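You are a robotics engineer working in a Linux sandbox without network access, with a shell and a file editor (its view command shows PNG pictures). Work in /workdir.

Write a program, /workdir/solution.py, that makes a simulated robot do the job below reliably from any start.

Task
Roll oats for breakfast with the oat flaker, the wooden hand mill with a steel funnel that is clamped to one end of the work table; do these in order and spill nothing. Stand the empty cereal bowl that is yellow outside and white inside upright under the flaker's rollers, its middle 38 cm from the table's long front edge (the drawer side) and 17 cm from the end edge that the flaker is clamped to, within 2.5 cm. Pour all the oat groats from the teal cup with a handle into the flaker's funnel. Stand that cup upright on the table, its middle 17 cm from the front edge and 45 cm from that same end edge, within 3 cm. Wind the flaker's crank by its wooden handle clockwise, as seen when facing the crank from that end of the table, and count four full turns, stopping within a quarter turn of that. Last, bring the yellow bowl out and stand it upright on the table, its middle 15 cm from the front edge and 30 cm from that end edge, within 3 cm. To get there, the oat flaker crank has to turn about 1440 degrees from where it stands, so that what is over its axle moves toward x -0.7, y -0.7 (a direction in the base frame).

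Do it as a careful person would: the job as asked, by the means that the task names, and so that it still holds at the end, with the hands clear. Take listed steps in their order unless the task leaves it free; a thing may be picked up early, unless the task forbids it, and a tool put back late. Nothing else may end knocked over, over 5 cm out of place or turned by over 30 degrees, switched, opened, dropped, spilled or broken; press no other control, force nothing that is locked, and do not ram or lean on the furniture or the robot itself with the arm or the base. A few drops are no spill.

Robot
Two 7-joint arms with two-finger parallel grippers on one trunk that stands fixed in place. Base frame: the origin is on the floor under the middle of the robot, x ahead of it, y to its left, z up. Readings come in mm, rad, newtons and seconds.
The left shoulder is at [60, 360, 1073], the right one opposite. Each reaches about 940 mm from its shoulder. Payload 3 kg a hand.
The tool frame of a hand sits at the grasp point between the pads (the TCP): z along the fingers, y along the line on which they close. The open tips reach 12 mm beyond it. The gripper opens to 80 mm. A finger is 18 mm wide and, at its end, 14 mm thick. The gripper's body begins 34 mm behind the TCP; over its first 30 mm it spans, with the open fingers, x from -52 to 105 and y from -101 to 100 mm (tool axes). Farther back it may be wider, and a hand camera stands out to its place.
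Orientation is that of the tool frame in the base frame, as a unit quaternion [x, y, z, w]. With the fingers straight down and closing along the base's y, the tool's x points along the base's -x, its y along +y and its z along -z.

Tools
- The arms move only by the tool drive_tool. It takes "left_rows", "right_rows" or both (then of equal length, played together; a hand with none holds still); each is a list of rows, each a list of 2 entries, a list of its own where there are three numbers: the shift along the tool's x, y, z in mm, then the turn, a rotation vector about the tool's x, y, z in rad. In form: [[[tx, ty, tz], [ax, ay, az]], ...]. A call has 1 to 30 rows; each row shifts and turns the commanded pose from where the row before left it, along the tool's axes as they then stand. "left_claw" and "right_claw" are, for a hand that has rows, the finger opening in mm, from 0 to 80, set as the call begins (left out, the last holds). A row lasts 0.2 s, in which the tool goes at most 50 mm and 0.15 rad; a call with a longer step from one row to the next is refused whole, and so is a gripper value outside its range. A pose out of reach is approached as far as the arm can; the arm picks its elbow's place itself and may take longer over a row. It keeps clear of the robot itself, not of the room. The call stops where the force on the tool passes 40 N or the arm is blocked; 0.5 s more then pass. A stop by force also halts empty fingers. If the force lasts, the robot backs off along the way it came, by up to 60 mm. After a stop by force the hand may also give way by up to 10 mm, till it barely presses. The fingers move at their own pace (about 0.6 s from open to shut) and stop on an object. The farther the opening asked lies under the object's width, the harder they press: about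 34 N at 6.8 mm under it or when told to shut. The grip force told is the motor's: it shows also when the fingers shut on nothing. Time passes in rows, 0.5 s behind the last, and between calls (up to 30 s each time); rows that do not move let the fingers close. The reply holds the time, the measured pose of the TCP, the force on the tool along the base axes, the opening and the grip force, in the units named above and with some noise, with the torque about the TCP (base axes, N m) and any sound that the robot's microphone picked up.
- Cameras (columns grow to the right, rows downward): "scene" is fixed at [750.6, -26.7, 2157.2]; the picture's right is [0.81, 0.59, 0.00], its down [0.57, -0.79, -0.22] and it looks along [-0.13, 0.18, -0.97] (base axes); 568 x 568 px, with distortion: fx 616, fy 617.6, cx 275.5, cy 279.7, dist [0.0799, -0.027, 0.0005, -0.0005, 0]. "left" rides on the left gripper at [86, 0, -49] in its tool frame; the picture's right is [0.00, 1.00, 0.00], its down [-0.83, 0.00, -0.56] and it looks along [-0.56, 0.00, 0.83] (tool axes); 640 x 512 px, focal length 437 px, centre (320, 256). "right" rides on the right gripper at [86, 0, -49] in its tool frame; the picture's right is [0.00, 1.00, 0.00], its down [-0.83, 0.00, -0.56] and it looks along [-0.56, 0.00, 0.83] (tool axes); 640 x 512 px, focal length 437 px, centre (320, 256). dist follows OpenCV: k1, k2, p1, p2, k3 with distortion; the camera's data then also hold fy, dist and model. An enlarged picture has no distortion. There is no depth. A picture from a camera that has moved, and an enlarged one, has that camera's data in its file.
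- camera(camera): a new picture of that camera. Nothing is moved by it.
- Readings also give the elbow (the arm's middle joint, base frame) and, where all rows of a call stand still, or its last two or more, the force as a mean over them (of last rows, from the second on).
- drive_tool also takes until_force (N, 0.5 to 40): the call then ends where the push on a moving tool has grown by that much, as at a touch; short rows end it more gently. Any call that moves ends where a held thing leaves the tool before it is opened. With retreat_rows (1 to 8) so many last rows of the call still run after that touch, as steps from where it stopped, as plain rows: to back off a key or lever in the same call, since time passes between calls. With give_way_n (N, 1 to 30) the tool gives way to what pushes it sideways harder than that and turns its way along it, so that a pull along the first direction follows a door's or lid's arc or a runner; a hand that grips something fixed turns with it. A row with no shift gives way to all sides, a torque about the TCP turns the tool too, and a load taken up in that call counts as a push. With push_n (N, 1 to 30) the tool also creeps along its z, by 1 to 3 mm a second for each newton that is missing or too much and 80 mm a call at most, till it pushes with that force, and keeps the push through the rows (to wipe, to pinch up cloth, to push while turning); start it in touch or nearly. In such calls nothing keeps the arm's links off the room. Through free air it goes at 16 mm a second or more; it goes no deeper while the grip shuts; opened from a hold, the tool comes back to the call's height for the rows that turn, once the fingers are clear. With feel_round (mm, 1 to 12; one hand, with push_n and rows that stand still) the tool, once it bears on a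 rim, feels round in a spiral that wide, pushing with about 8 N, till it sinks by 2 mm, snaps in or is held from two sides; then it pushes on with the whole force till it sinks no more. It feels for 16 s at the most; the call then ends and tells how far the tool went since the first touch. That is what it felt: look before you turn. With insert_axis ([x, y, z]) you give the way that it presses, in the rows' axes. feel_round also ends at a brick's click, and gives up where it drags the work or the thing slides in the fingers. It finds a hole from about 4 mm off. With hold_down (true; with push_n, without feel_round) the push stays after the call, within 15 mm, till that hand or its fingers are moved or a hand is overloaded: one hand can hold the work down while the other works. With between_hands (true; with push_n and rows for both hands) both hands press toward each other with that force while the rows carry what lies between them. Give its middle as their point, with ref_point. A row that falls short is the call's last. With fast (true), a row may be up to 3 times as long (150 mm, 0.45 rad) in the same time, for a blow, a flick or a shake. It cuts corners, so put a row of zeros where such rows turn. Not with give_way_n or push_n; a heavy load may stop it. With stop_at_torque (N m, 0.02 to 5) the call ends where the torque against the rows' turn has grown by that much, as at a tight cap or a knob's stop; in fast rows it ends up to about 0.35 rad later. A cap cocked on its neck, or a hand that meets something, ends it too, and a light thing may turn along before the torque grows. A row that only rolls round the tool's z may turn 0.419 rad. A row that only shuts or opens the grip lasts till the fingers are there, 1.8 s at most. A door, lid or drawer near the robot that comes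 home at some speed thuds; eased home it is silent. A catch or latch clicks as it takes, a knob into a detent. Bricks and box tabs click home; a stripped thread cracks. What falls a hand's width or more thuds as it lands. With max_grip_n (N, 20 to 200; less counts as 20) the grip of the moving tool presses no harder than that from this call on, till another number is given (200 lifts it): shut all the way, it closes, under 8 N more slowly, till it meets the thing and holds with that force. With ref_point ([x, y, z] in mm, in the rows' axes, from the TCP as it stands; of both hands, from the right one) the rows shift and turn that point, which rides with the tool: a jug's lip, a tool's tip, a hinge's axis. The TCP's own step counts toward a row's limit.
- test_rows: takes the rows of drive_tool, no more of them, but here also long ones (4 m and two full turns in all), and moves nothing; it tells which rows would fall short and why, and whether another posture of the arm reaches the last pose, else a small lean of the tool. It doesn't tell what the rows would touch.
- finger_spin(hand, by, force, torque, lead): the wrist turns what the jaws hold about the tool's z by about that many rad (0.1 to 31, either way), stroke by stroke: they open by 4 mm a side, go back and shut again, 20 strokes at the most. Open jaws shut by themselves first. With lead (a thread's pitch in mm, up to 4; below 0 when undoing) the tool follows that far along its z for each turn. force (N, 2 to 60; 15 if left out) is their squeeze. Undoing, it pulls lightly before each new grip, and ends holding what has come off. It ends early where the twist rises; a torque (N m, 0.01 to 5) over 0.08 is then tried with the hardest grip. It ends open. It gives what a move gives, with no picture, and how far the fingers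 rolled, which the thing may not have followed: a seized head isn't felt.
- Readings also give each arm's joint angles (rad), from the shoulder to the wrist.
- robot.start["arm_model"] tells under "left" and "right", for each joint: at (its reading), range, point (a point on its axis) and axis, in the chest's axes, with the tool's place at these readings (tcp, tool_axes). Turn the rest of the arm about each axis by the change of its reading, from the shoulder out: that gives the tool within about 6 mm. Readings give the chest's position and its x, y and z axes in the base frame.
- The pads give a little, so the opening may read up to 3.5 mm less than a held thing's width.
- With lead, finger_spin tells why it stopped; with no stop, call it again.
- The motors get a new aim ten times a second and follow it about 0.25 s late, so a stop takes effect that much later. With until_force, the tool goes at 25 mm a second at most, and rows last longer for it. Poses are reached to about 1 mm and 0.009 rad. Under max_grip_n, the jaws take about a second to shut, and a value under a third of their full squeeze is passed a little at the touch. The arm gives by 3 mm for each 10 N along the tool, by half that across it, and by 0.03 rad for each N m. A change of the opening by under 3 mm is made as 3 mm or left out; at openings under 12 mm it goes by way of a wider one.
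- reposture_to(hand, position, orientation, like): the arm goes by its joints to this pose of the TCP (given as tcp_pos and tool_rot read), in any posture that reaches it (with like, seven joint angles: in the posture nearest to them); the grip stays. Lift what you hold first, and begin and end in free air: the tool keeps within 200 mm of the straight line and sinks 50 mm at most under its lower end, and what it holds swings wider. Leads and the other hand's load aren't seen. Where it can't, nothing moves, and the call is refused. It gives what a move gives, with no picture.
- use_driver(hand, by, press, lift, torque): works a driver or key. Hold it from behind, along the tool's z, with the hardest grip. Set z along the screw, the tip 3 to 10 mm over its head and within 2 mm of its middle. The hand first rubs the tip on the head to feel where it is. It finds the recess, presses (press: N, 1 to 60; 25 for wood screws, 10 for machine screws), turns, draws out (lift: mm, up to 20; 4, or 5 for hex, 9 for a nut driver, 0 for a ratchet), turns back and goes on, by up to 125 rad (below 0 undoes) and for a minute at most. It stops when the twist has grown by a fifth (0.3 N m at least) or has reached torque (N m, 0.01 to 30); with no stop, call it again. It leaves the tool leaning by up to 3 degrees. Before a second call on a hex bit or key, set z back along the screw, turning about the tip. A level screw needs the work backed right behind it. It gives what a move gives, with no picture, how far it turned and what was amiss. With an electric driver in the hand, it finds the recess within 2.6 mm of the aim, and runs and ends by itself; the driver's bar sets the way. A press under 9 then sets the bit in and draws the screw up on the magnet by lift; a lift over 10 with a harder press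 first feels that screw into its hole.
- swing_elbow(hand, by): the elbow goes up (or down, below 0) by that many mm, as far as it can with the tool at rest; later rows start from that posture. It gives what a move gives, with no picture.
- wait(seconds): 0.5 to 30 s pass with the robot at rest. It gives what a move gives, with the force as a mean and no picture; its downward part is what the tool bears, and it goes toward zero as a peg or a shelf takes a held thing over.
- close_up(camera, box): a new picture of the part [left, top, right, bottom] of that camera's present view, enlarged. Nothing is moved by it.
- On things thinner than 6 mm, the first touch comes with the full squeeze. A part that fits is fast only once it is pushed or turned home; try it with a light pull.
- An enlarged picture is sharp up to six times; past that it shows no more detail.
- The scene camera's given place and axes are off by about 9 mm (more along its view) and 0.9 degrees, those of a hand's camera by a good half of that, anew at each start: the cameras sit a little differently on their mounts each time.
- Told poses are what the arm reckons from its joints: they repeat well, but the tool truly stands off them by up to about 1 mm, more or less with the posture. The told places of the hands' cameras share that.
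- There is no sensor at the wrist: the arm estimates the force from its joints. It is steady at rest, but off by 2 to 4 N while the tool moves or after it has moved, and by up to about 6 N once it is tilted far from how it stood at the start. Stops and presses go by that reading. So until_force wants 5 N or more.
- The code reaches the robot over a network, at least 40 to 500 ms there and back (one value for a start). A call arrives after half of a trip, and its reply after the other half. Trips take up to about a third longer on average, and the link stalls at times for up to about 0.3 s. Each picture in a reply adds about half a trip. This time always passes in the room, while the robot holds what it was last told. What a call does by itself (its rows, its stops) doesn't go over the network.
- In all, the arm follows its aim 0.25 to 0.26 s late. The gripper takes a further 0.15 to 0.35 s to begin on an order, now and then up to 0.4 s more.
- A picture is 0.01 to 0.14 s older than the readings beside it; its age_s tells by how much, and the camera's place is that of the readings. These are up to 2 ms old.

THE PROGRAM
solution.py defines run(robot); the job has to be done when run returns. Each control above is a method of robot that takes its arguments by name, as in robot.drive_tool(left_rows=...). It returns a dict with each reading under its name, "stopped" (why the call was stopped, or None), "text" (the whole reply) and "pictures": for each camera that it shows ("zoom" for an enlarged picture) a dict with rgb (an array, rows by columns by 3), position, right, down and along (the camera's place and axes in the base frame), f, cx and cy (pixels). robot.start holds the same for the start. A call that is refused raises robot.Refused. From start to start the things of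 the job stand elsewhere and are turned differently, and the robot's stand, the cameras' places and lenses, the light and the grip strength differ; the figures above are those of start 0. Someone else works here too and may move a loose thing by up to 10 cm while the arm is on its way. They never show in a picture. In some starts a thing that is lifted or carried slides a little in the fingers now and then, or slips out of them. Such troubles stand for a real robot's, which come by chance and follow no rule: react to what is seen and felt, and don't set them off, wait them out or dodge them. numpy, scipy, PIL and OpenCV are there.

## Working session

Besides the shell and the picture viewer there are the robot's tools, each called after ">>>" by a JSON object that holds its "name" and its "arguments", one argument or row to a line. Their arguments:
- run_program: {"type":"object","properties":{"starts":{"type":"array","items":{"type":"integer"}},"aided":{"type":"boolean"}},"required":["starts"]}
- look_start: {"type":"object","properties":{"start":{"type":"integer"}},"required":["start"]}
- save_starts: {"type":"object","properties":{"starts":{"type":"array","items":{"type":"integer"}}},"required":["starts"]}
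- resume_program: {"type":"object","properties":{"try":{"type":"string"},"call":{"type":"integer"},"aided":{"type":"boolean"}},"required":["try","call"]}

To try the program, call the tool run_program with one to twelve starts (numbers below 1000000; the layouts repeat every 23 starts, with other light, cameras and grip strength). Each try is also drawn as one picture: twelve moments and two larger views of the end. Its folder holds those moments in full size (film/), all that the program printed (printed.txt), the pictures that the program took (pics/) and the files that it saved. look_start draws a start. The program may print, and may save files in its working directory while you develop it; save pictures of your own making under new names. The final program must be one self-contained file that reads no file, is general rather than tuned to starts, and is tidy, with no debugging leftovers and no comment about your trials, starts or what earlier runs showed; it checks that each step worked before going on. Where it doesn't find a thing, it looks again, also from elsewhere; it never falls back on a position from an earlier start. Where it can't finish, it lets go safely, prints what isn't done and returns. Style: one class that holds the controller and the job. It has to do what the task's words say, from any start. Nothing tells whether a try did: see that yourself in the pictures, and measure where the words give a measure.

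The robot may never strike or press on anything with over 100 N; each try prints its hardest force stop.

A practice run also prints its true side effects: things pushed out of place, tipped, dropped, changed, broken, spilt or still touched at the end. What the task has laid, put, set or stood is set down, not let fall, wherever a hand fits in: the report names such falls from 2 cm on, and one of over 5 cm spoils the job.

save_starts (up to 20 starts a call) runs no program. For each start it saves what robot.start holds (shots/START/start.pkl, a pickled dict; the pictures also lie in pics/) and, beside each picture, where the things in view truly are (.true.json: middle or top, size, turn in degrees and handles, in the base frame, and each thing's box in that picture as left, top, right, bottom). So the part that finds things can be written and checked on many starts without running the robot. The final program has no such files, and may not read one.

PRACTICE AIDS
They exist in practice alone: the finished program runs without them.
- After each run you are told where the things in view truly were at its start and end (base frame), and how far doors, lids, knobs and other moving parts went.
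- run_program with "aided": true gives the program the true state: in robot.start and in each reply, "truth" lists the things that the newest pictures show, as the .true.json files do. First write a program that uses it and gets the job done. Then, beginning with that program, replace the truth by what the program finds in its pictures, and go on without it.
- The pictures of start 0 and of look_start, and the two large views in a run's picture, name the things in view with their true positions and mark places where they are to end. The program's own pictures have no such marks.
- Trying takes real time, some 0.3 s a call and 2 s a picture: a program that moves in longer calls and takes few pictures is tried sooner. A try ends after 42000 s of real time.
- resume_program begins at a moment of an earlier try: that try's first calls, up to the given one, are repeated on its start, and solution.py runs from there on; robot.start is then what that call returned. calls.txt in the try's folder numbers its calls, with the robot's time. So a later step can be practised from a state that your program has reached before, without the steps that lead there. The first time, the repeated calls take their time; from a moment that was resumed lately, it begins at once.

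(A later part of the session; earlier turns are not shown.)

```bash
cd /workdir && sed -n 900,1376p solution.py
```

```text
                                 (self.flaker - FLAKER_SEAT)[:2]]
                                + [np.r_[mount[:3, 3], Rotation.from_matrix(mount[:3, :3]).as_rotvec()]
                                   for mount in self.mounts.values()])
        for reach in (14, 8, 5):
            sights = []
            for view in views:
                sights.append(self.sight_edges(view, "table", "colour", self.table_edges(view), reach))
                if self.faces(view, FUNNEL_TOP * UP, UP):
                    sights.append(self.sight_edges(view, "flaker", "grey", self.funnel_edges(), reach * 0.7))
                if self.faces(view, HUB_FACE, -U):
                    sights.append(self.sight_edges(view, "flaker", "grey", self.hub_edges(), reach * 0.6))
                if view["name"] in HANDS:
                    sights.append(self.sight_edges(view, "hand", "pads", self.pad_edges(view), 2))
            values = least_squares(
                lambda x: np.r_[np.arcsinh(np.concatenate(misses(x, sights))) / 2, x / spread],
                values, x_scale=np.minimum(spread, np.r_[5, 5, 5, DEG, [10] * 20]), max_nfev=30).x
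            result = misses(values, sights)
        return {owner: np.mean(np.abs(np.concatenate(
            [[9]] + [miss for miss, sight in zip(result, sights) if sight[1] == owner])) < 2)
            for owner in ("table", "flaker", "hand")}

    def faces(self, view, point, normal):
        """Whether the camera looks squarely enough at a round part of the flaker to see its outline."""
        way = self.eye(view)[:3, 3] - self.flaker - point
        return way @ normal > 0.84 * norm(way)

    def find_crank(self, view):
        """The crank's angle, by both edges of its bent steel arm, and how well they show."""
        length = np.linspace(16, 84, 16)
        middle = np.c_[np.full(16, 7.0), np.abs(length - 50) * 0.26 - 13, -length]
        points, across = np.vstack([middle + 5 * V, middle - 5 * V]), np.repeat([2.5 * V, -2.5 * V], 16, 0)
        angles = self.crank_angle + np.arange(-180, 180) * DEG
        scores = []
        for angle in angles:
            pose = shift(self.flaker + HUB_FACE) @ turn(U, angle)
            edges = self.contrast(view, "colour", apply(pose, points), across @ pose[:3, :3].T, 0.5)
            scores.append(share(edges, 0.8))
        scores = smooth_round(scores)
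        return angles[scores.argmax()], scores.max()

    def rim_score(self, view, kind, poses, width):
        """How well the bowl's or the cup's rim shows with the thing at each of these poses."""
        out = level(np.arange(36) * 10 * DEG)
        top, across = UP * HEIGHT[kind], out @ poses[0, :3, :3].T * width
        if kind == "bowl":
            return self.contrast(view, "blue", apply(poses, top + out * BOWL_WHITE), across, 0.45)
        outline = self.contrast(view, "teal", apply(poses, top + out * RADIUS["cup"]), across, 0.22)
        mouth = self.contrast(view, "light", apply(poses, top + out * CUP_MOUTH), -across, 0.5)
        rim, around = (self.sample(view, "teal", apply(poses, top + out * radius)) for radius in (32.5, 45))
        mouth *= np.clip(np.maximum(rim / 0.04, (rim - around) / 0.12), 0, 1)
        return np.maximum(outline, mouth)

    def search(self, view, kind, near, reach, least):
        """The best place for a thing within reach of a pose, shifted level, and its score.
        least is the share of the rim that has to be in sight for a full score."""
        best, scores = near, []
        for span, step, width in ((reach, 4 if reach > 150 else 2, 3.0), (4, 0.5, 1.2)):
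            poses = np.tile(best, (len(grid(span, step)), 1, 1))
            poses[:, :3, 3] += grid(span, step)
            scores.append(share(self.rim_score(view, kind, poses, width), least))
            best = poses[scores[-1].argmax()]
        return best, scores[0].max()

    def handle_heading(self, view, cup):
        """The cup's pose turned about its axis to where its handle shows, if it shows."""
        poses = np.array([cup @ turn(UP, angle) for angle in np.arange(-180, 180, 2) * DEG])
        middle, left, right = (self.sample(view, "teal", apply(poses, CUP_HANDLE + V * side)).clip(-0.1, 0.1)
                               for side in (0, 11, -11))
        scores = smooth_round(np.nansum(np.maximum(middle - np.maximum(left, right), 0), 1))
        return poses[scores.argmax()] if scores.max() > 0.1 else cup

    def rim_steps(self):
        """How sharply the hand's picture changes across the held cup's rim, by sectors of it."""
        hand, _, grip = self.held
        out = level(np.arange(72) * 5 * DEG)[:, None]
        points = UP * HEIGHT["cup"] + out * (RADIUS["cup"] + np.arange(-15, 15, 0.25))[:, None]
        profile = self.sample(self.view(hand), "colour", apply(self.pose(hand) @ grip, points))
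        return np.minimum(norm(np.diff(profile, axis=1), axis=2), 0.25).reshape(12, 6, -1)

    def slide(self, before):
        """How far the held cup's rim has moved in the hand's picture, in mm, since it showed as before."""
        both = np.array([before, self.rim_steps()])
        both = both[:, np.isfinite(both).all(0).mean((1, 2)) > 0.6]
        before, now = np.nan_to_num(both - np.nanmean(both, (2, 3), keepdims=True))
        shifts = np.arange(-48, 49)
        matches = [(before * np.roll(now, by, 2)).sum((1, 2)) for by in shifts]
        return np.median(np.abs(shifts[np.argmax(matches, 0)])) / 4

    def groats_in(self, view, cup):
        """What share of the cup's mouth, as far as it is in sight, shows brown and not teal."""
        mouth = grid(CUP_MOUTH, 0.5)
        mouth = mouth[norm(mouth, axis=1) < CUP_MOUTH - 2] + UP * HEIGHT["cup"]
        teal = self.sample(view, "teal", apply(cup, mouth))
        return (teal < -0.1).sum() / max(np.isfinite(teal).sum(), 1)

    # ---- Looking about ----

    def look_at(self, hand, target, distance, slopes, headings=range(0, 360, 45)):
        """Point a hand's camera at a target from where the arm does so with ease. Returns a list
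        with the view, or an empty one."""
        options = []
        for slope, ahead, roll in product(slopes, headings, range(0, 360, 60)):
            along = np.cos(slope * DEG) * level(ahead * DEG) - np.sin(slope * DEG) * UP
            eye = aim(target - along * distance, along, level((ahead - 90) * DEG)) @ turn(UP, roll * DEG)
            options.append(dict(pose=eye @ inv(CAMERA)))
        for plan in self.plans_from(hand, options)[:4]:
            if self.travel(hand, plan["first"]):
                return [self.view(hand)]
        return []

    def glances(self, target):
        """Views of the table round a target: one more, from another place, whenever it is asked for."""
        self.rest()
        yield self.view("scene")
        for offset, hand in product((0 * U, 200 * U, 150 * V, -150 * V), HANDS):
            self.rest(HANDS[1 - HANDS.index(hand)])
            yield from self.look_at(hand, target + offset, 560, (60, 75, 90))

    def look_at_crank(self):
        """A view of the crank from the table's end, as a list with the view or an empty one."""
        for hand in HANDS[::-1]:
            views = self.look_at(hand, self.flaker + HUB_FACE, 220, (0, 12, 24), (-20, 0, 20))
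            if views:
                return views
        return []

    def survey(self):
        """Find the flaker and the table's edges, and with them the errors of the cameras' places."""
        pictures = self.robot.start["pictures"]
        views = []
        for hand in HANDS:
            wide = self.view(hand, pictures[hand])
            self.set_fingers(hand, 40)
            self.find_pads([wide, self.view(hand)])
            views.append(self.view(hand))
        for view in chain([self.view("scene", pictures["scene"])], self.glances(self.flaker)):
            guess = self.table
            for score, place in self.find_funnel(view, self.flaker, 480):
                self.table = guess @ shift(place - self.flaker)
                if score > 0.4 and self.survey_from_near(views):
                    return
                self.table, self.flaker = guess, FLAKER_SEAT.copy()
        raise RuntimeError("the flaker is not to be seen")

    def survey_from_near(self, views):
        """Look at what may be the flaker and at the table's corner. Returns whether all fits."""
        self.rest("right")
        above = self.look_at("left", self.flaker + UP * FUNNEL_TOP, 320, (66, 78, 90))
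        found = self.find_funnel(above[0], self.flaker, 80) if above else []
        if not found or found[0][0] < 0.5:
            return False
        self.table = self.table @ shift(found[0][1] - self.flaker)
        self.rest("left")
        views = views + above + [self.view("scene")]
        self.aim_by_funnel(views[-1])
        views += self.look_at("right", np.array([180, 140, 0]), 560, (60, 75, 90))
        self.rest("right")
        self.find_heading(views)
        self.adjust(views)
        views += self.look_at_crank()
        return min(self.adjust(views).values()) > 0.4

    def locate(self):
        """Find where the bowl and the cup stand now."""
        missing = list(RADIUS)
        for view in self.glances(WORK_MIDDLE):
            missing = [kind for kind in missing if not self.sight(view, kind, shift(WORK_MIDDLE), 400)]
            if not missing:
                return self.rest()
        raise RuntimeError(f"the {missing[0]} is not to be seen standing on the table")

    def sight(self, view, kind, near, reach, least=0.6):
        """Note where a view shows a thing, and return whether it does. A hand's camera sees more
        exactly than the scene's, which counts only where it shows that the thing has moved."""
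        pose, score = self.search(view, kind, near, reach, least)
        if score < 0.55:
            return False
        if kind == "cup":
            pose = self.handle_heading(view, pose)
        if view["name"] == "scene":
            before, self.from_afar[kind] = self.from_afar.get(kind), pose
            if before is not None and (apart(kind, pose, before) < 7 or apart(kind, pose, self.things[kind]) < 12):
                return True
        self.things[kind] = pose
        return True

    # ---- Handling the bowl and the cup ----

    def grasp(self, hand, kind):
        """Shut the fingers. Returns whether they hold something as wide as the thing."""
        self.set_fingers(hand, SHUT[kind])
        return self.holds(hand, kind)

    def holds(self, hand, kind):
        return not self.empty(hand, kind) and abs(self.width(hand) - WIDTH[kind]) < 7

    def empty(self, hand, kind):
        """Whether the fingers have shut on nothing."""
        return self.width(hand) < SHUT[kind] + 1.2

    def withdraw(self, hand, kind):
        """Let go and draw the hand back along its fingers. Fingers that have lost the thing stay
        as they are, as they may be inside it."""
        if not self.empty(hand, kind):
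            self.set_fingers(hand, OPENING[kind])
        self.held = None
        self.command[hand] = self.read_pose(hand)
        self.move(hand, [self.commanded(hand) @ shift(-STANDOFF * UP)], step=18)

    def take(self, plan, kind):
        """Grasp a thing as planned, looking on the way whether it is still there."""
        hand, planned = plan["hand"], self.things[kind]
        self.set_fingers(hand, OPENING[kind])
        if not self.travel(hand, plan["first"]):
            return False
        for reach, least, back in ((130, 0.6, 45), (30, 0.35, 0)):
            there = self.sight(self.view(hand), kind, self.things[kind], reach, least)
            if not there or apart(kind, planned, self.things[kind]) > 18:
                self.move(hand, [plan["approach"][0] @ shift(-STANDOFF * UP)])
                return False
            grasp = self.things[kind] @ inv(plan["grip"])
            way = [grasp @ shift(-45 * UP), grasp @ shift(-back * UP)]
            if not self.move(hand, way, step=15, **({} if back else dict(until_force=10))):
                self.withdraw(hand, kind)
                return False
        if not self.grasp(hand, kind):
            self.withdraw(hand, kind)
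            return False
        self.held = hand, kind, inv(self.pose(hand)) @ self.things[kind]
        return True

    def lift(self):
        """Lift the held thing off the table. Returns whether it is still in the fingers."""
        hand, kind, _ = self.held
        self.move(hand, [shift(UP * CARRY_HEIGHT) @ self.commanded(hand)], step=10)
        if self.empty(hand, kind):
            self.withdraw(hand, kind)
        return self.held is not None

    def set_down(self, spots):
        """Carry the held thing to the best of the spots, or else to a free one, and stand it there."""
        hand, kind, grip = self.held
        for _ in range(3):
            if self.empty(hand, kind):
                return self.withdraw(hand, kind)
            here = self.plans_here(hand, grip=grip)
            plans = self.plan_carry(here, kind, spots) or self.plan_carry(here, kind, self.free_spots(kind))
            if plans and self.carry(plans[0]):
                return
        raise RuntimeError(f"there is no way to set the {kind} down")

    def carry(self, plan):
        """Carry the held thing as planned and stand it down. Returns whether it got there."""
        hand, kind, _ = self.held
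        there = self.move(hand, plan["carry"][:-1], step=22, swing=0.08) and not self.empty(hand, kind)
        if there:
            self.lower(plan["spot"])
        return there

    def lower(self, spot):
        """Lower the held thing onto a spot by touch, as it may have slid, let go and see where it stands."""
        hand, kind, grip = self.held
        for force in (6, 9, 12):
            self.move(hand, [shift(-UP * 20) @ spot @ inv(grip)], step=3, until_force=force)
            if (self.pose(hand) @ grip)[2, 3] < 4 or self.empty(hand, kind):
                break
        self.things[kind] = upright(self.pose(hand) @ grip)
        self.withdraw(hand, kind)
        self.sight(self.view(hand), kind, self.things[kind], 50)

    def transfer(self, kind, spots):
        """Move a thing to one of the spots. Returns whether either hand has a way to try it."""
        plan = self.best_plan(lambda hand: self.plan_carry(self.plan_pick(hand, kind), kind, spots))
        if plan and self.take(plan, kind) and self.lift():
            self.set_down(spots)
        return plan is not None

    def off_place(self, kind, place):
        return norm(apply(self.things[kind], CUP_MIDDLE * (kind == "cup")) - place)

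    def stand(self, kind, place, within=10.0):
        """See to it that a thing stands at a place. What is in the way is moved aside, and what
        no hand can bring there at once goes by way of a free spot."""
        other = "cup" if kind == "bowl" else "bowl"
        for attempt in range(ATTEMPTS + 1):
            self.locate()
            if self.off_place(kind, place) < (within if attempt < 2 else 1.5 * within):
                return
            if attempt < ATTEMPTS and not self.transfer(kind, spots_at(kind, place)):
                here = self.things[kind][:3, 3]
                near = min(self.off_place(other, here), self.off_place(other, place)) < 170
                if not (near and self.transfer(other, self.free_spots(other, shun=[(here, 170), (place, 170)]))
                        or self.transfer(kind, self.free_spots(kind, shun=[(here, 50)]))):
                    break
        raise RuntimeError(f"the {kind} could not be brought to its place")

    def stand_bowl_under(self):
        self.stand("bowl", BOWL_UNDER_ROLLERS, within=6.5)

    # ---- Pouring ----

    def pour(self):
        """Empty the cup into the funnel and stand it down again. If it cannot well be poured
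        from where it stands, it is first stood where it can."""
        ends = spots_at("cup", CUP_PLACE) + self.free_spots("cup", cost=1.5)
        spots = []
        for attempt in range(ATTEMPTS):
            self.stand_bowl_under()
            plan = self.best_plan(lambda hand: self.plan_carry(
                self.plan_tip(self.plan_raise(self.plan_pick(hand, "cup", True))), "cup", ends))
            if plan is None or (plan["cost"] > EASY + 1 and attempt < 4):
                cup, spots = self.things["cup"], spots or self.pouring_spots()
                if all(apart("cup", cup, spot) > 20 for _, spot in spots) and self.transfer("cup", spots):
                    continue
                if plan is None and self.transfer("cup", self.free_spots("cup", shun=[(cup[:3, 3], 50)])):
                    continue
            if plan is None:
                break
            if not self.take(plan, "cup"):
                continue
            seat = self.rim_steps()
            if self.lift():
                emptied = self.bring_up(seat, ends) and self.tip_out(seat)
                self.set_down(ends if emptied else spots or self.pouring_spots())
                if emptied:
                    return
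        raise RuntimeError("the cup could not be emptied into the funnel")

    def sits_well(self, seat):
        """Whether the cup is still in the fingers, and about as it sat when it was grasped."""
        return self.holds(self.held[0], "cup") and self.slide(seat) < MOST_SLIDE

    def bring_up(self, seat, ends):
        """Raise the held cup over the funnel, to where it can be tipped. Returns whether it is there."""
        hand, _, grip = self.held
        plans = self.plan_carry(self.plan_tip(self.plan_raise(self.plans_here(hand, grip=grip))), "cup", ends)
        return bool(plans) and self.sits_well(seat) and self.move(hand, plans[0]["raise"], step=8, swing=0.05)

    def tip_out(self, seat):
        """Tip the cup over the funnel; while single groats still show in it, tip it again and further.
        Returns whether it is empty."""
        hand, _, grip = self.held
        left = 1.0
        for tilt in POUR_TILT + np.array([0, 12, 0]) * DEG:
            if left < 0.001 or not self.sits_well(seat):
                break
            plans = self.plan_tip(self.plans_here(hand, grip=grip), tilt)
            plan = next((plan for plan in plans if self.follows(hand, plan["tip"])), None)
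            if plan:
                left = min(left, self.tip(plan, tilt))
        return left < 0.04

    def tip(self, plan, tilt):
        """Tip the cup as planned, look into it and right it. Returns the share of groats that showed."""
        hand, _, grip = self.held

        def tilted(start, end):
            return [self.pouring_pose(*plan["lip"], part) @ inv(grip)
                    for part in np.linspace(start, end, int(abs(end - start) / (5 * DEG)) + 2)]

        if not (self.move(hand, tilted(0, 70 * DEG), step=12) and
                self.move(hand, tilted(70 * DEG, tilt), swing=0.03)):
            self.move(hand, [plan["upright"]], step=12, swing=0.08)
            return 1.0
        self.state.update(self.robot.wait(seconds=2))
        self.move(hand, tilted(tilt, 80 * DEG))
        left = self.groats_in(self.view(hand), self.pose(hand) @ grip) if self.holds(hand, "cup") else 1.0
        self.move(hand, tilted(80 * DEG, 0) + [plan["upright"]])
        return left

    # ---- Winding ----

    def see_crank(self):
        """Look how the crank stands, counting whole turns as they are known."""
        for _ in range(2):
            self.rest()
            for view in self.look_at_crank():
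                angle, score = self.find_crank(view)
                if score > 0.5:
                    self.crank_angle = angle
                    return
        raise RuntimeError("the crank is not to be seen")

    def bowl_stays(self):
        """Look whether the bowl, as far as it shows, is still under the rollers."""
        self.sight(self.view("scene"), "bowl", self.things["bowl"], 120)
        return self.off_place("bowl", BOWL_UNDER_ROLLERS) < 10

    def wind(self):
        """Wind the crank by its turns, taking the handle anew for each stroke."""
        self.see_crank()
        goal = self.crank_angle + CRANK_TURNS * 2 * np.pi
        for _ in range(2 * ATTEMPTS):
            self.stand_bowl_under()
            plan = self.best_plan(lambda hand: self.plan_crank(hand, goal))
            if plan is None:
                break
            hand = plan["hand"]
            self.set_fingers(hand, OPENING["crank"])
            if not self.travel(hand, plan["first"]):
                continue
            if self.move(hand, plan["approach"], step=15, give=7):
                self.strokes(hand, plan["holds"][0], goal)
            self.withdraw(hand, "crank")
            self.see_crank()
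            if self.crank_angle > goal - 25 * DEG:
                return
        raise RuntimeError("the crank could not be wound all the way")

    def strokes(self, hand, hold, goal):
        """Wind on towards the goal for as long as this hand can and the bowl stays under the rollers.
        Then roll the open fingers round the handle till there is room behind them."""
        while self.crank_angle < goal - 10 * DEG:
            plans = self.plan_strokes(self.plans_here(hand, holds=[hold]), goal)
            if not plans or not self.bowl_stays():
                break
            hold = plans[0]["holds"][1]
            if not self.stroke(hand, self.crank_stroke(*self.stroke_ends(goal)[:2], *hold)):
                return
        for plan in self.plan_leave(hand)[:1]:
            self.move(hand, plan["leave"][:1], step=15, swing=0.14, give=7)

    def stroke(self, hand, way):
        """Take the handle, wind it along the way and let go. Returns whether all went well."""
        if not (self.move(hand, way[:1], step=15, swing=0.14, give=7) and self.grasp(hand, "crank")):
            return False
        wound = self.move(hand, way[1:], swing=0.14, give=9) and self.holds(hand, "crank")
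        _, aside, up = apply(self.pose(hand), 4 * UP) - self.flaker - CRANK_CENTRE
        self.crank_angle += wrap(np.arctan2(aside, -up) - self.crank_angle)
        self.set_fingers(hand, OPENING["crank"])
        return wound

    # ---- The job ----

    def bring_out(self):
        """Stand the bowl at its last place, and see that the cup still stands at its own."""
        for kind, place in (("cup", CUP_PLACE), ("bowl", BOWL_PLACE)) * 2:
            self.stand(kind, place)

    def let_go(self):
        """Stand down what is still held, on a free spot or else straight below, and draw back."""
        if self.held:
            hand, kind, grip = self.held
            plans = self.plan_carry(self.plans_here(hand, grip=grip), kind, self.free_spots(kind))
            if not (plans and self.carry(plans[0])):
                thing = self.pose(hand) @ grip
                if self.empty(hand, kind):
                    self.withdraw(hand, kind)
                elif min(thing[:2, 3]) > 30 and thing[2, 3] < 120:
                    self.lower(upright(thing))
        if not self.held:
            for hand in HANDS:
                if self.holds(hand, "crank"):
                    self.withdraw(hand, "crank")
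            self.rest()

    def run(self):
        """Do the steps in their order; where one cannot be done, let go and say what is left."""
        steps = [("finding the table and the flaker", self.survey),
                 ("standing the bowl under the rollers", self.stand_bowl_under),
                 ("pouring the groats into the funnel", self.pour),
                 ("standing the cup at its place", lambda: self.stand("cup", CUP_PLACE)),
                 ("winding the crank", self.wind),
                 ("bringing the bowl out", self.bring_out)]
        for index, (_, step) in enumerate(steps):
            try:
                step()
            except (RuntimeError, self.robot.Refused) as trouble:
                print(f"Stopped: {trouble}. Not done: {'; '.join(name for name, _ in steps[index:])}.")
                with suppress(RuntimeError, self.robot.Refused):
                    self.let_go()
                return
        print("Done: the oats are rolled, and the cup and the bowl stand at their places.")


def run(robot):
    OatRoller(robot).run()
```

```bash
cd /workdir && cat dev/build.sh && tail -c 200 dev/p0_head.py | cat -A | tail -5; head -3 dev/p2_class.py | cat -A; tail -3 dev/p3_move.py | cat -A; head -2 dev/p4_see.py | cat -A; tail -2 dev/p4_see.py | cat -A; head -2 dev/p5_job.py | cat -A; ls
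```

```text
#!/bin/sh
cd /workdir
{ cat dev/p0_head.py; echo; cat dev/p2_class.py; echo; cat dev/p3_move.py dev/p4_see.py dev/p5_job.py; [ "$1" = dev ] && cat dev/p9_log.py; } > solution.py
python -m pyflakes solution.py 2>/dev/null; python -c "import ast;ast.parse(open('solution.py').read())"; wc -l solution.py
full(6, 6)]$
    if kind == "bowl":$
        return np.vstack([rim, foot, np.c_[ring * 50 + UP * 28, np.full(12, 6)]])$
    return np.vstack([rim, foot, np.c_[CUP_HANDLE, np.full(len(CUP_HANDLE), 7)]])$
$
$
class OatRoller:$
    """The controller of both arms, and the job."""$
                    break$
            else:$
                raise RuntimeError(f"the {hand} arm has no clear way back")$
    # ---- Seeing ----$
$
        teal = self.sample(view, "teal", apply(cup, mouth))$
        return (teal < -0.1).sum() / max(np.isfinite(teal).sum(), 1)$
$
    # ---- Looking about ----$
dev
pics
runs
shots
solution.py
start0
```

```bash
cd /workdir && cat > dev/build.sh <<'EOF'
#!/bin/sh
cd /workdir
{ cat dev/p0_head.py dev/p2_class.py; echo; cat dev/p3_move.py; echo; cat dev/p4_see.py dev/p5_job.py; [ "$1" = dev ] && cat dev/p9_log.py; } > solution.py
python -m pyflakes solution.py 2>/dev/null; python -c "import ast;ast.parse(open('solution.py').read())"; wc -l solution.py
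EOF
sh dev/build.sh; grep -n -B3 -A1 "^class OatRoller" solution.py; grep -n -B2 -A1 "# ---- " solution.py | grep -v '^--$' | cut -c1-60 | head -60; cp solution.py /tmp/solution_v23.py
```

```text
1376 solution.py
210-    return np.vstack([rim, foot, np.c_[CUP_HANDLE, np.full(len(CUP_HANDLE), 7)]])
211-
212-
213:class OatRoller:
214-    """The controller of both arms, and the job."""
231-        self.random = np.random.default_rng(0)
232-
233:    # ---- The arms' geometry ----
234-
345-        return self.flaker + CRANK_CENTRE + CRANK_RADIUS
346-
347:    # ---- Planning ----
348-    # A plan is a dict: its cost, the arm's first postur
585-        return self.extend(self.plans_here(hand), "leave
586-
587:    # ---- Moving ----
588-
730-                raise RuntimeError(f"the {hand} arm has 
731-
732:    # ---- Seeing ----
733-
993-        return (teal < -0.1).sum() / max(np.isfinite(tea
994-
995:    # ---- Looking about ----
996-
1084-        return True
1085-
1086:    # ---- Handling the bowl and the cup ----
1087-
1197-        self.stand("bowl", BOWL_UNDER_ROLLERS, within=6
1198-
1199:    # ---- Pouring ----
1200-
1268-        return left
1269-
1270:    # ---- Winding ----
1271-
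1330-        return wound
1331-
1332:    # ---- The job ----
1333-
```

>>> {"name": "run_program", "arguments": {
  "starts": [207,208,209,210,211,212,213,214,215,216,217,218]
}}

```text
start 207: the program ran to its end; ended at 517 s after 248 calls; force stops 0; side effects: none; picture: runs/026_start207/film.png
truly, at the start (base frame, mm): cereal bowl middle [597.0, 35.0, 930.0], turned 152.0 degrees; work table top [1365.0, -332.0, 900.0], turned -45.0 degrees; groat scoop middle [715.0, -176.0, 935.0], turned -135.0 degrees; oat flaker hopper middle [750.0, 283.0, 1171.0], turned -135.0 degrees; oat flaker crank middle [652.0, 379.0, 1014.0], turned to 0.0 degrees (shut 0.0, open 360.0)
truly, at the end (base frame, mm): cereal bowl middle [726.0, -50.0, 930.0], turned 159.0 degrees; groat scoop middle [857.0, -147.0, 935.0], turned 133.0 degrees; oat flaker hopper middle [750.0, 283.0, 1171.0], turned -135.0 degrees; oat flaker crank middle [651.0, 378.0, 1014.0], turned to 1438.9 degrees (shut 0.0, open 360.0)
truly, parts that move: oat flaker crank turns from 0 (shut) to 360 (open) degrees: 0 at the start, 0 to 1438.9 on the way, 1438.9 at the end; left work table drawer slides from 0 (shut) to 429 (open) mm: 0 at the start, 0 to 0 on the way, 0 at the end
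Done: the oats are rolled, and the cup and the bowl stand at their places.

start 208: the program ran to its end; ended at 505 s after 225 calls; force stops 0; side effects: none; picture: runs/026_start208/film.png
truly, at the start (base frame, mm): cereal bowl middle [422.0, -84.0, 930.0], turned 42.0 degrees; work table top [1188.0, -438.0, 900.0], turned -45.0 degrees; groat scoop middle [521.0, -164.0, 935.0], turned -135.0 degrees; oat flaker hopper middle [573.0, 177.0, 1171.0], turned -135.0 degrees; oat flaker crank middle [475.0, 273.0, 1014.0], turned to 0.0 degrees (shut 0.0, open 360.0)
truly, at the end (base frame, mm): cereal bowl middle [551.0, -156.0, 930.0], turned 44.0 degrees; groat scoop middle [675.0, -240.0, 935.0], turned -106.0 degrees; oat flaker hopper middle [573.0, 177.0, 1171.0], turned -135.0 degrees; oat flaker crank middle [476.0, 275.0, 1014.0], turned to 1442.0 degrees (shut 0.0, open 360.0)
truly, parts that move: oat flaker crank turns from 0 (shut) to 360 (open) degrees: 0 at the start, 0 to 1442 on the way, 1442 at the end; left work table drawer slides from 0 (shut) to 429 (open) mm: 0 at the start, 0 to 0 on the way, 0 at the end
Done: the oats are rolled, and the cup and the bowl stand at their places.

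start 209: the program ran to its end; ended at 470 s after 242 calls; force stops 0; side effects: none; picture: runs/026_start209/film.png
truly, at the start (base frame, mm): cereal bowl middle [491.0, 18.0, 930.0], turned 115.0 degrees; work table top [1259.0, -438.0, 900.0], turned -45.0 degrees; groat scoop middle [674.0, -358.0, 935.0], turned -135.0 degrees; oat flaker hopper middle [643.0, 177.0, 1171.0], turned -135.0 degrees; oat flaker crank middle [546.0, 273.0, 1014.0], turned to 0.0 degrees (shut 0.0, open 360.0)
truly, at the end (base frame, mm): cereal bowl middle [618.0, -151.0, 930.0], turned 98.0 degrees; groat scoop middle [749.0, -238.0, 935.0], turned -126.0 degrees; oat flaker hopper middle [643.0, 177.0, 1171.0], turned -135.0 degrees; oat flaker crank middle [545.0, 273.0, 1014.0], turned to 1439.8 degrees (shut 0.0, open 360.0)
truly, parts that move: oat flaker crank turns from 0 (shut) to 360 (open) degrees: 0 at the start, 0 to 1439.8 on the way, 1439.8 at the end; left work table drawer slides from 0 (shut) to 429 (open) mm: 0 at the start, 0 to 0 on the way, 0 at the end
Done: the oats are rolled, and the cup and the bowl stand at their places.

start 210: the program ran to its end; ended at 418 s after 226 calls; force stops 0; side effects: none; picture: runs/026_start210/film.png
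truly, at the start (base frame, mm): cereal bowl middle [415.0, -46.0, 930.0], turned -126.0 degrees; work table top [1188.0, -509.0, 900.0], turned -45.0 degrees; groat scoop middle [473.0, -222.0, 935.0], turned -135.0 degrees; oat flaker hopper middle [573.0, 106.0, 1171.0], turned -135.0 degrees; oat flaker crank middle [475.0, 202.0, 1014.0], turned to 0.0 degrees (shut 0.0, open 360.0)
truly, at the end (base frame, mm): cereal bowl middle [552.0, -227.0, 930.0], turned -151.0 degrees; work table top [1188.0, -509.0, 900.0], turned -45.0 degrees; groat scoop middle [680.0, -310.0, 935.0], turned -146.0 degrees; oat flaker hopper middle [573.0, 106.0, 1171.0], turned -135.0 degrees; oat flaker crank middle [475.0, 203.0, 1014.0], turned to 1440.9 degrees (shut 0.0, open 360.0)
truly, parts that move: oat flaker crank turns from 0 (shut) to 360 (open) degrees: 0 at the start, 0 to 1440.9 on the way, 1440.9 at the end; left work table drawer slides from 0 (shut) to 429 (open) mm: 0 at the start, 0 to 0 on the way, 0 at the end
Done: the oats are rolled, and the cup and the bowl stand at their places.

start 211: the program ran to its end; ended at 659 s after 266 calls; force stops 0; side effects: none; picture: runs/026_start211/film.png
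truly, at the start (base frame, mm): cereal bowl middle [680.0, -88.0, 930.0], turned 132.0 degrees; work table top [1400.0, -509.0, 900.0], turned -45.0 degrees; groat scoop middle [845.0, -359.0, 935.0], turned -135.0 degrees; oat flaker hopper middle [785.0, 106.0, 1171.0], turned -135.0 degrees; oat flaker crank middle [687.0, 202.0, 1014.0], turned to 0.0 degrees (shut 0.0, open 360.0)
truly, at the end (base frame, mm): cereal bowl middle [765.0, -226.0, 930.0], turned 102.0 degrees; work table top [1400.0, -509.0, 900.0], turned -45.0 degrees; groat scoop middle [895.0, -321.0, 935.0], turned 155.0 degrees; oat flaker hopper middle [785.0, 106.0, 1171.0], turned -135.0 degrees; oat flaker crank middle [685.0, 201.0, 1014.0], turned to 1437.8 degrees (shut 0.0, open 360.0)
truly, parts that move: oat flaker crank turns from 0 (shut) to 360 (open) degrees: 0 at the start, 0 to 1437.8 on the way, 1437.8 at the end; left work table drawer slides from 0 (shut) to 429 (open) mm: 0 at the start, 0 to 0 on the way, 0 at the end
Done: the oats are rolled, and the cup and the bowl stand at their places.

start 212: the program ran to its end; ended at 512 s after 243 calls; force stops 0; side effects: none; picture: runs/026_start212/film.png
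truly, at the start (base frame, mm): cereal bowl middle [515.0, -126.0, 930.0], turned -24.0 degrees; work table top [1188.0, -509.0, 900.0], turned -45.0 degrees; groat scoop middle [685.0, -322.0, 935.0], turned -135.0 degrees; oat flaker hopper middle [573.0, 106.0, 1171.0], turned -135.0 degrees; oat flaker crank middle [475.0, 202.0, 1014.0], turned to 0.0 degrees (shut 0.0, open 360.0)
truly, at the end (base frame, mm): cereal bowl middle [554.0, -221.0, 930.0], turned -45.0 degrees; groat scoop middle [684.0, -309.0, 935.0], turned -145.0 degrees; oat flaker hopper middle [573.0, 106.0, 1171.0], turned -135.0 degrees; oat flaker crank middle [476.0, 203.0, 1014.0], turned to 1440.9 degrees (shut 0.0, open 360.0)
truly, parts that move: oat flaker crank turns from 0 (shut) to 360 (open) degrees: 0 at the start, 0 to 1440.9 on the way, 1440.9 at the end; left work table drawer slides from 0 (shut) to 429 (open) mm: 0 at the start, 0 to 0 on the way, 0 at the end
Done: the oats are rolled, and the cup and the bowl stand at their places.

start 213: the program ran to its end; ended at 465 s after 228 calls; force stops 0; side effects: none; picture: runs/026_start213/film.png
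truly, at the start (base frame, mm): cereal bowl middle [631.0, -146.0, 930.0], turned -45.0 degrees; work table top [1329.0, -509.0, 900.0], turned -45.0 degrees; groat scoop middle [763.0, -307.0, 935.0], turned -135.0 degrees; oat flaker hopper middle [714.0, 106.0, 1171.0], turned -135.0 degrees; oat flaker crank middle [616.0, 202.0, 1014.0], turned to 0.0 degrees (shut 0.0, open 360.0)
truly, at the end (base frame, mm): cereal bowl middle [691.0, -223.0, 930.0], turned -45.0 degrees; groat scoop middle [823.0, -312.0, 935.0], turned -147.0 degrees; oat flaker hopper middle [714.0, 106.0, 1171.0], turned -135.0 degrees; oat flaker crank middle [616.0, 202.0, 1014.0], turned to 1440.1 degrees (shut 0.0, open 360.0)
truly, parts that move: oat flaker crank turns from 0 (shut) to 360 (open) degrees: 0 at the start, 0 to 1440.1 on the way, 1440.1 at the end; left work table drawer slides from 0 (shut) to 429 (open) mm: 0 at the start, 0 to 0 on the way, 0 at the end
Done: the oats are rolled, and the cup and the bowl stand at their places.

start 214: the program ran to its end; ended at 429 s after 226 calls; force stops 0; side effects: none; picture: runs/026_start214/film.png
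truly, at the start (base frame, mm): cereal bowl middle [535.0, -119.0, 930.0], turned 131.0 degrees; work table top [1188.0, -438.0, 900.0], turned -45.0 degrees; groat scoop middle [771.0, -329.0, 935.0], turned -135.0 degrees; oat flaker hopper middle [573.0, 177.0, 1171.0], turned -135.0 degrees; oat flaker crank middle [475.0, 273.0, 1014.0], turned to 0.0 degrees (shut 0.0, open 360.0)
truly, at the end (base frame, mm): cereal bowl middle [553.0, -157.0, 930.0], turned 99.0 degrees; groat scoop middle [676.0, -239.0, 935.0], turned -107.0 degrees; oat flaker hopper middle [573.0, 177.0, 1171.0], turned -135.0 degrees; oat flaker crank middle [476.0, 274.0, 1014.0], turned to 1441.5 degrees (shut 0.0, open 360.0)
truly, parts that move: oat flaker crank turns from 0 (shut) to 360 (open) degrees: 0 at the start, 0 to 1441.5 on the way, 1441.5 at the end; left work table drawer slides from 0 (shut) to 429 (open) mm: 0 at the start, 0 to 0 on the way, 0 at the end
Done: the oats are rolled, and the cup and the bowl stand at their places.

start 215: the program ran to its end; ended at 498 s after 225 calls; force stops 0; side effects: none; picture: runs/026_start215/film.png
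truly, at the start (base frame, mm): cereal bowl middle [433.0, -36.0, 930.0], turned -60.0 degrees; work table top [1188.0, -438.0, 900.0], turned -45.0 degrees; groat scoop middle [586.0, -131.0, 935.0], turned -135.0 degrees; oat flaker hopper middle [573.0, 177.0, 1171.0], turned -135.0 degrees; oat flaker crank middle [475.0, 273.0, 1014.0], turned to 0.0 degrees (shut 0.0, open 360.0)
truly, at the end (base frame, mm): cereal bowl middle [548.0, -154.0, 930.0], turned -84.0 degrees; groat scoop middle [679.0, -238.0, 935.0], turned -105.0 degrees; oat flaker hopper middle [573.0, 177.0, 1171.0], turned -135.0 degrees; oat flaker crank middle [476.0, 274.0, 1014.0], turned to 1441.1 degrees (shut 0.0, open 360.0)
truly, parts that move: oat flaker crank turns from 0 (shut) to 360 (open) degrees: 0 at the start, 0 to 1441.1 on the way, 1441.1 at the end; left work table drawer slides from 0 (shut) to 429 (open) mm: 0 at the start, 0 to 0 on the way, 0 at the end
Done: the oats are rolled, and the cup and the bowl stand at their places.

start 216: the program ran to its end; ended at 120 s after 62 calls; force stops 0; side effects: none; picture: runs/026_start216/film.png
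truly, at the start (base frame, mm): cereal bowl middle [377.0, -23.0, 930.0], turned -135.0 degrees; work table top [1188.0, -438.0, 900.0], turned -45.0 degrees; groat scoop middle [587.0, -70.0, 935.0], turned -135.0 degrees; oat flaker hopper middle [573.0, 177.0, 1171.0], turned -135.0 degrees; oat flaker crank middle [475.0, 273.0, 1014.0], turned to 0.0 degrees (shut 0.0, open 360.0)
truly, at the end (base frame, mm): cereal bowl middle [377.0, -23.0, 930.0], turned -135.0 degrees; work table top [1188.0, -438.0, 900.0], turned -45.0 degrees; groat scoop middle [587.0, -70.0, 935.0], turned -135.0 degrees; oat flaker hopper middle [573.0, 177.0, 1171.0], turned -135.0 degrees; oat flaker crank middle [475.0, 273.0, 1014.0], turned to 0.0 degrees (shut 0.0, open 360.0)
truly, parts that move: oat flaker crank turns from 0 (shut) to 360 (open) degrees: 0 at the start, 0 to 0 on the way, 0 at the end; left work table drawer slides from 0 (shut) to 429 (open) mm: 0 at the start, 0 to 0 on the way, 0 at the end
Stopped: the bowl could not be brought to its place. Not done: standing the bowl under the rollers; pouring the groats into the funnel; standing the cup at its place; winding the crank; bringing the bowl out.

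start 217: the program ran to its end; ended at 544 s after 278 calls; force stops 0; side effects: none; picture: runs/026_start217/film.png
truly, at the start (base frame, mm): cereal bowl middle [610.0, -144.0, 930.0], turned -58.0 degrees; work table top [1400.0, -509.0, 900.0], turned -45.0 degrees; groat scoop middle [956.0, -377.0, 935.0], turned -135.0 degrees; oat flaker hopper middle [785.0, 106.0, 1171.0], turned -135.0 degrees; oat flaker crank middle [687.0, 202.0, 1014.0], turned to 0.0 degrees (shut 0.0, open 360.0)
truly, at the end (base frame, mm): cereal bowl middle [763.0, -224.0, 930.0], turned -91.0 degrees; work table top [1400.0, -509.0, 900.0], turned -45.0 degrees; groat scoop middle [894.0, -323.0, 935.0], turned 136.0 degrees; oat flaker hopper middle [785.0, 106.0, 1171.0], turned -135.0 degrees; oat flaker crank middle [687.0, 202.0, 1014.0], turned to 1439.6 degrees (shut 0.0, open 360.0)
truly, parts that move: oat flaker crank turns from 0 (shut) to 360 (open) degrees: 0 at the start, -0.1 to 1439.6 on the way, 1439.6 at the end; left work table drawer slides from 0 (shut) to 429 (open) mm: 0 at the start, 0 to 0 on the way, 0 at the end
Done: the oats are rolled, and the cup and the bowl stand at their places.

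start 218: the program ran to its end; ended at 503 s after 244 calls; force stops 0; side effects: none; picture: runs/026_start218/film.png
truly, at the start (base frame, mm): cereal bowl middle [505.0, -85.0, 930.0], turned 26.0 degrees; groat scoop middle [751.0, -162.0, 935.0], turned -135.0 degrees; oat flaker hopper middle [643.0, 106.0, 1171.0], turned -135.0 degrees; oat flaker crank middle [546.0, 202.0, 1014.0], turned to 0.0 degrees (shut 0.0, open 360.0)
truly, at the end (base frame, mm): cereal bowl middle [623.0, -224.0, 930.0], turned -8.0 degrees; work table top [1259.0, -509.0, 900.0], turned -45.0 degrees; groat scoop middle [755.0, -314.0, 935.0], turned 176.0 degrees; oat flaker hopper middle [643.0, 106.0, 1171.0], turned -135.0 degrees; oat flaker crank middle [545.0, 202.0, 1014.0], turned to 1439.3 degrees (shut 0.0, open 360.0)
truly, parts that move: oat flaker crank turns from 0 (shut) to 360 (open) degrees: 0 at the start, 0 to 1439.3 on the way, 1439.3 at the end; left work table drawer slides from 0 (shut) to 429 (open) mm: 0 at the start, 0 to 0 on the way, 0 at the end
Done: the oats are rolled, and the cup and the bowl stand at their places.
```

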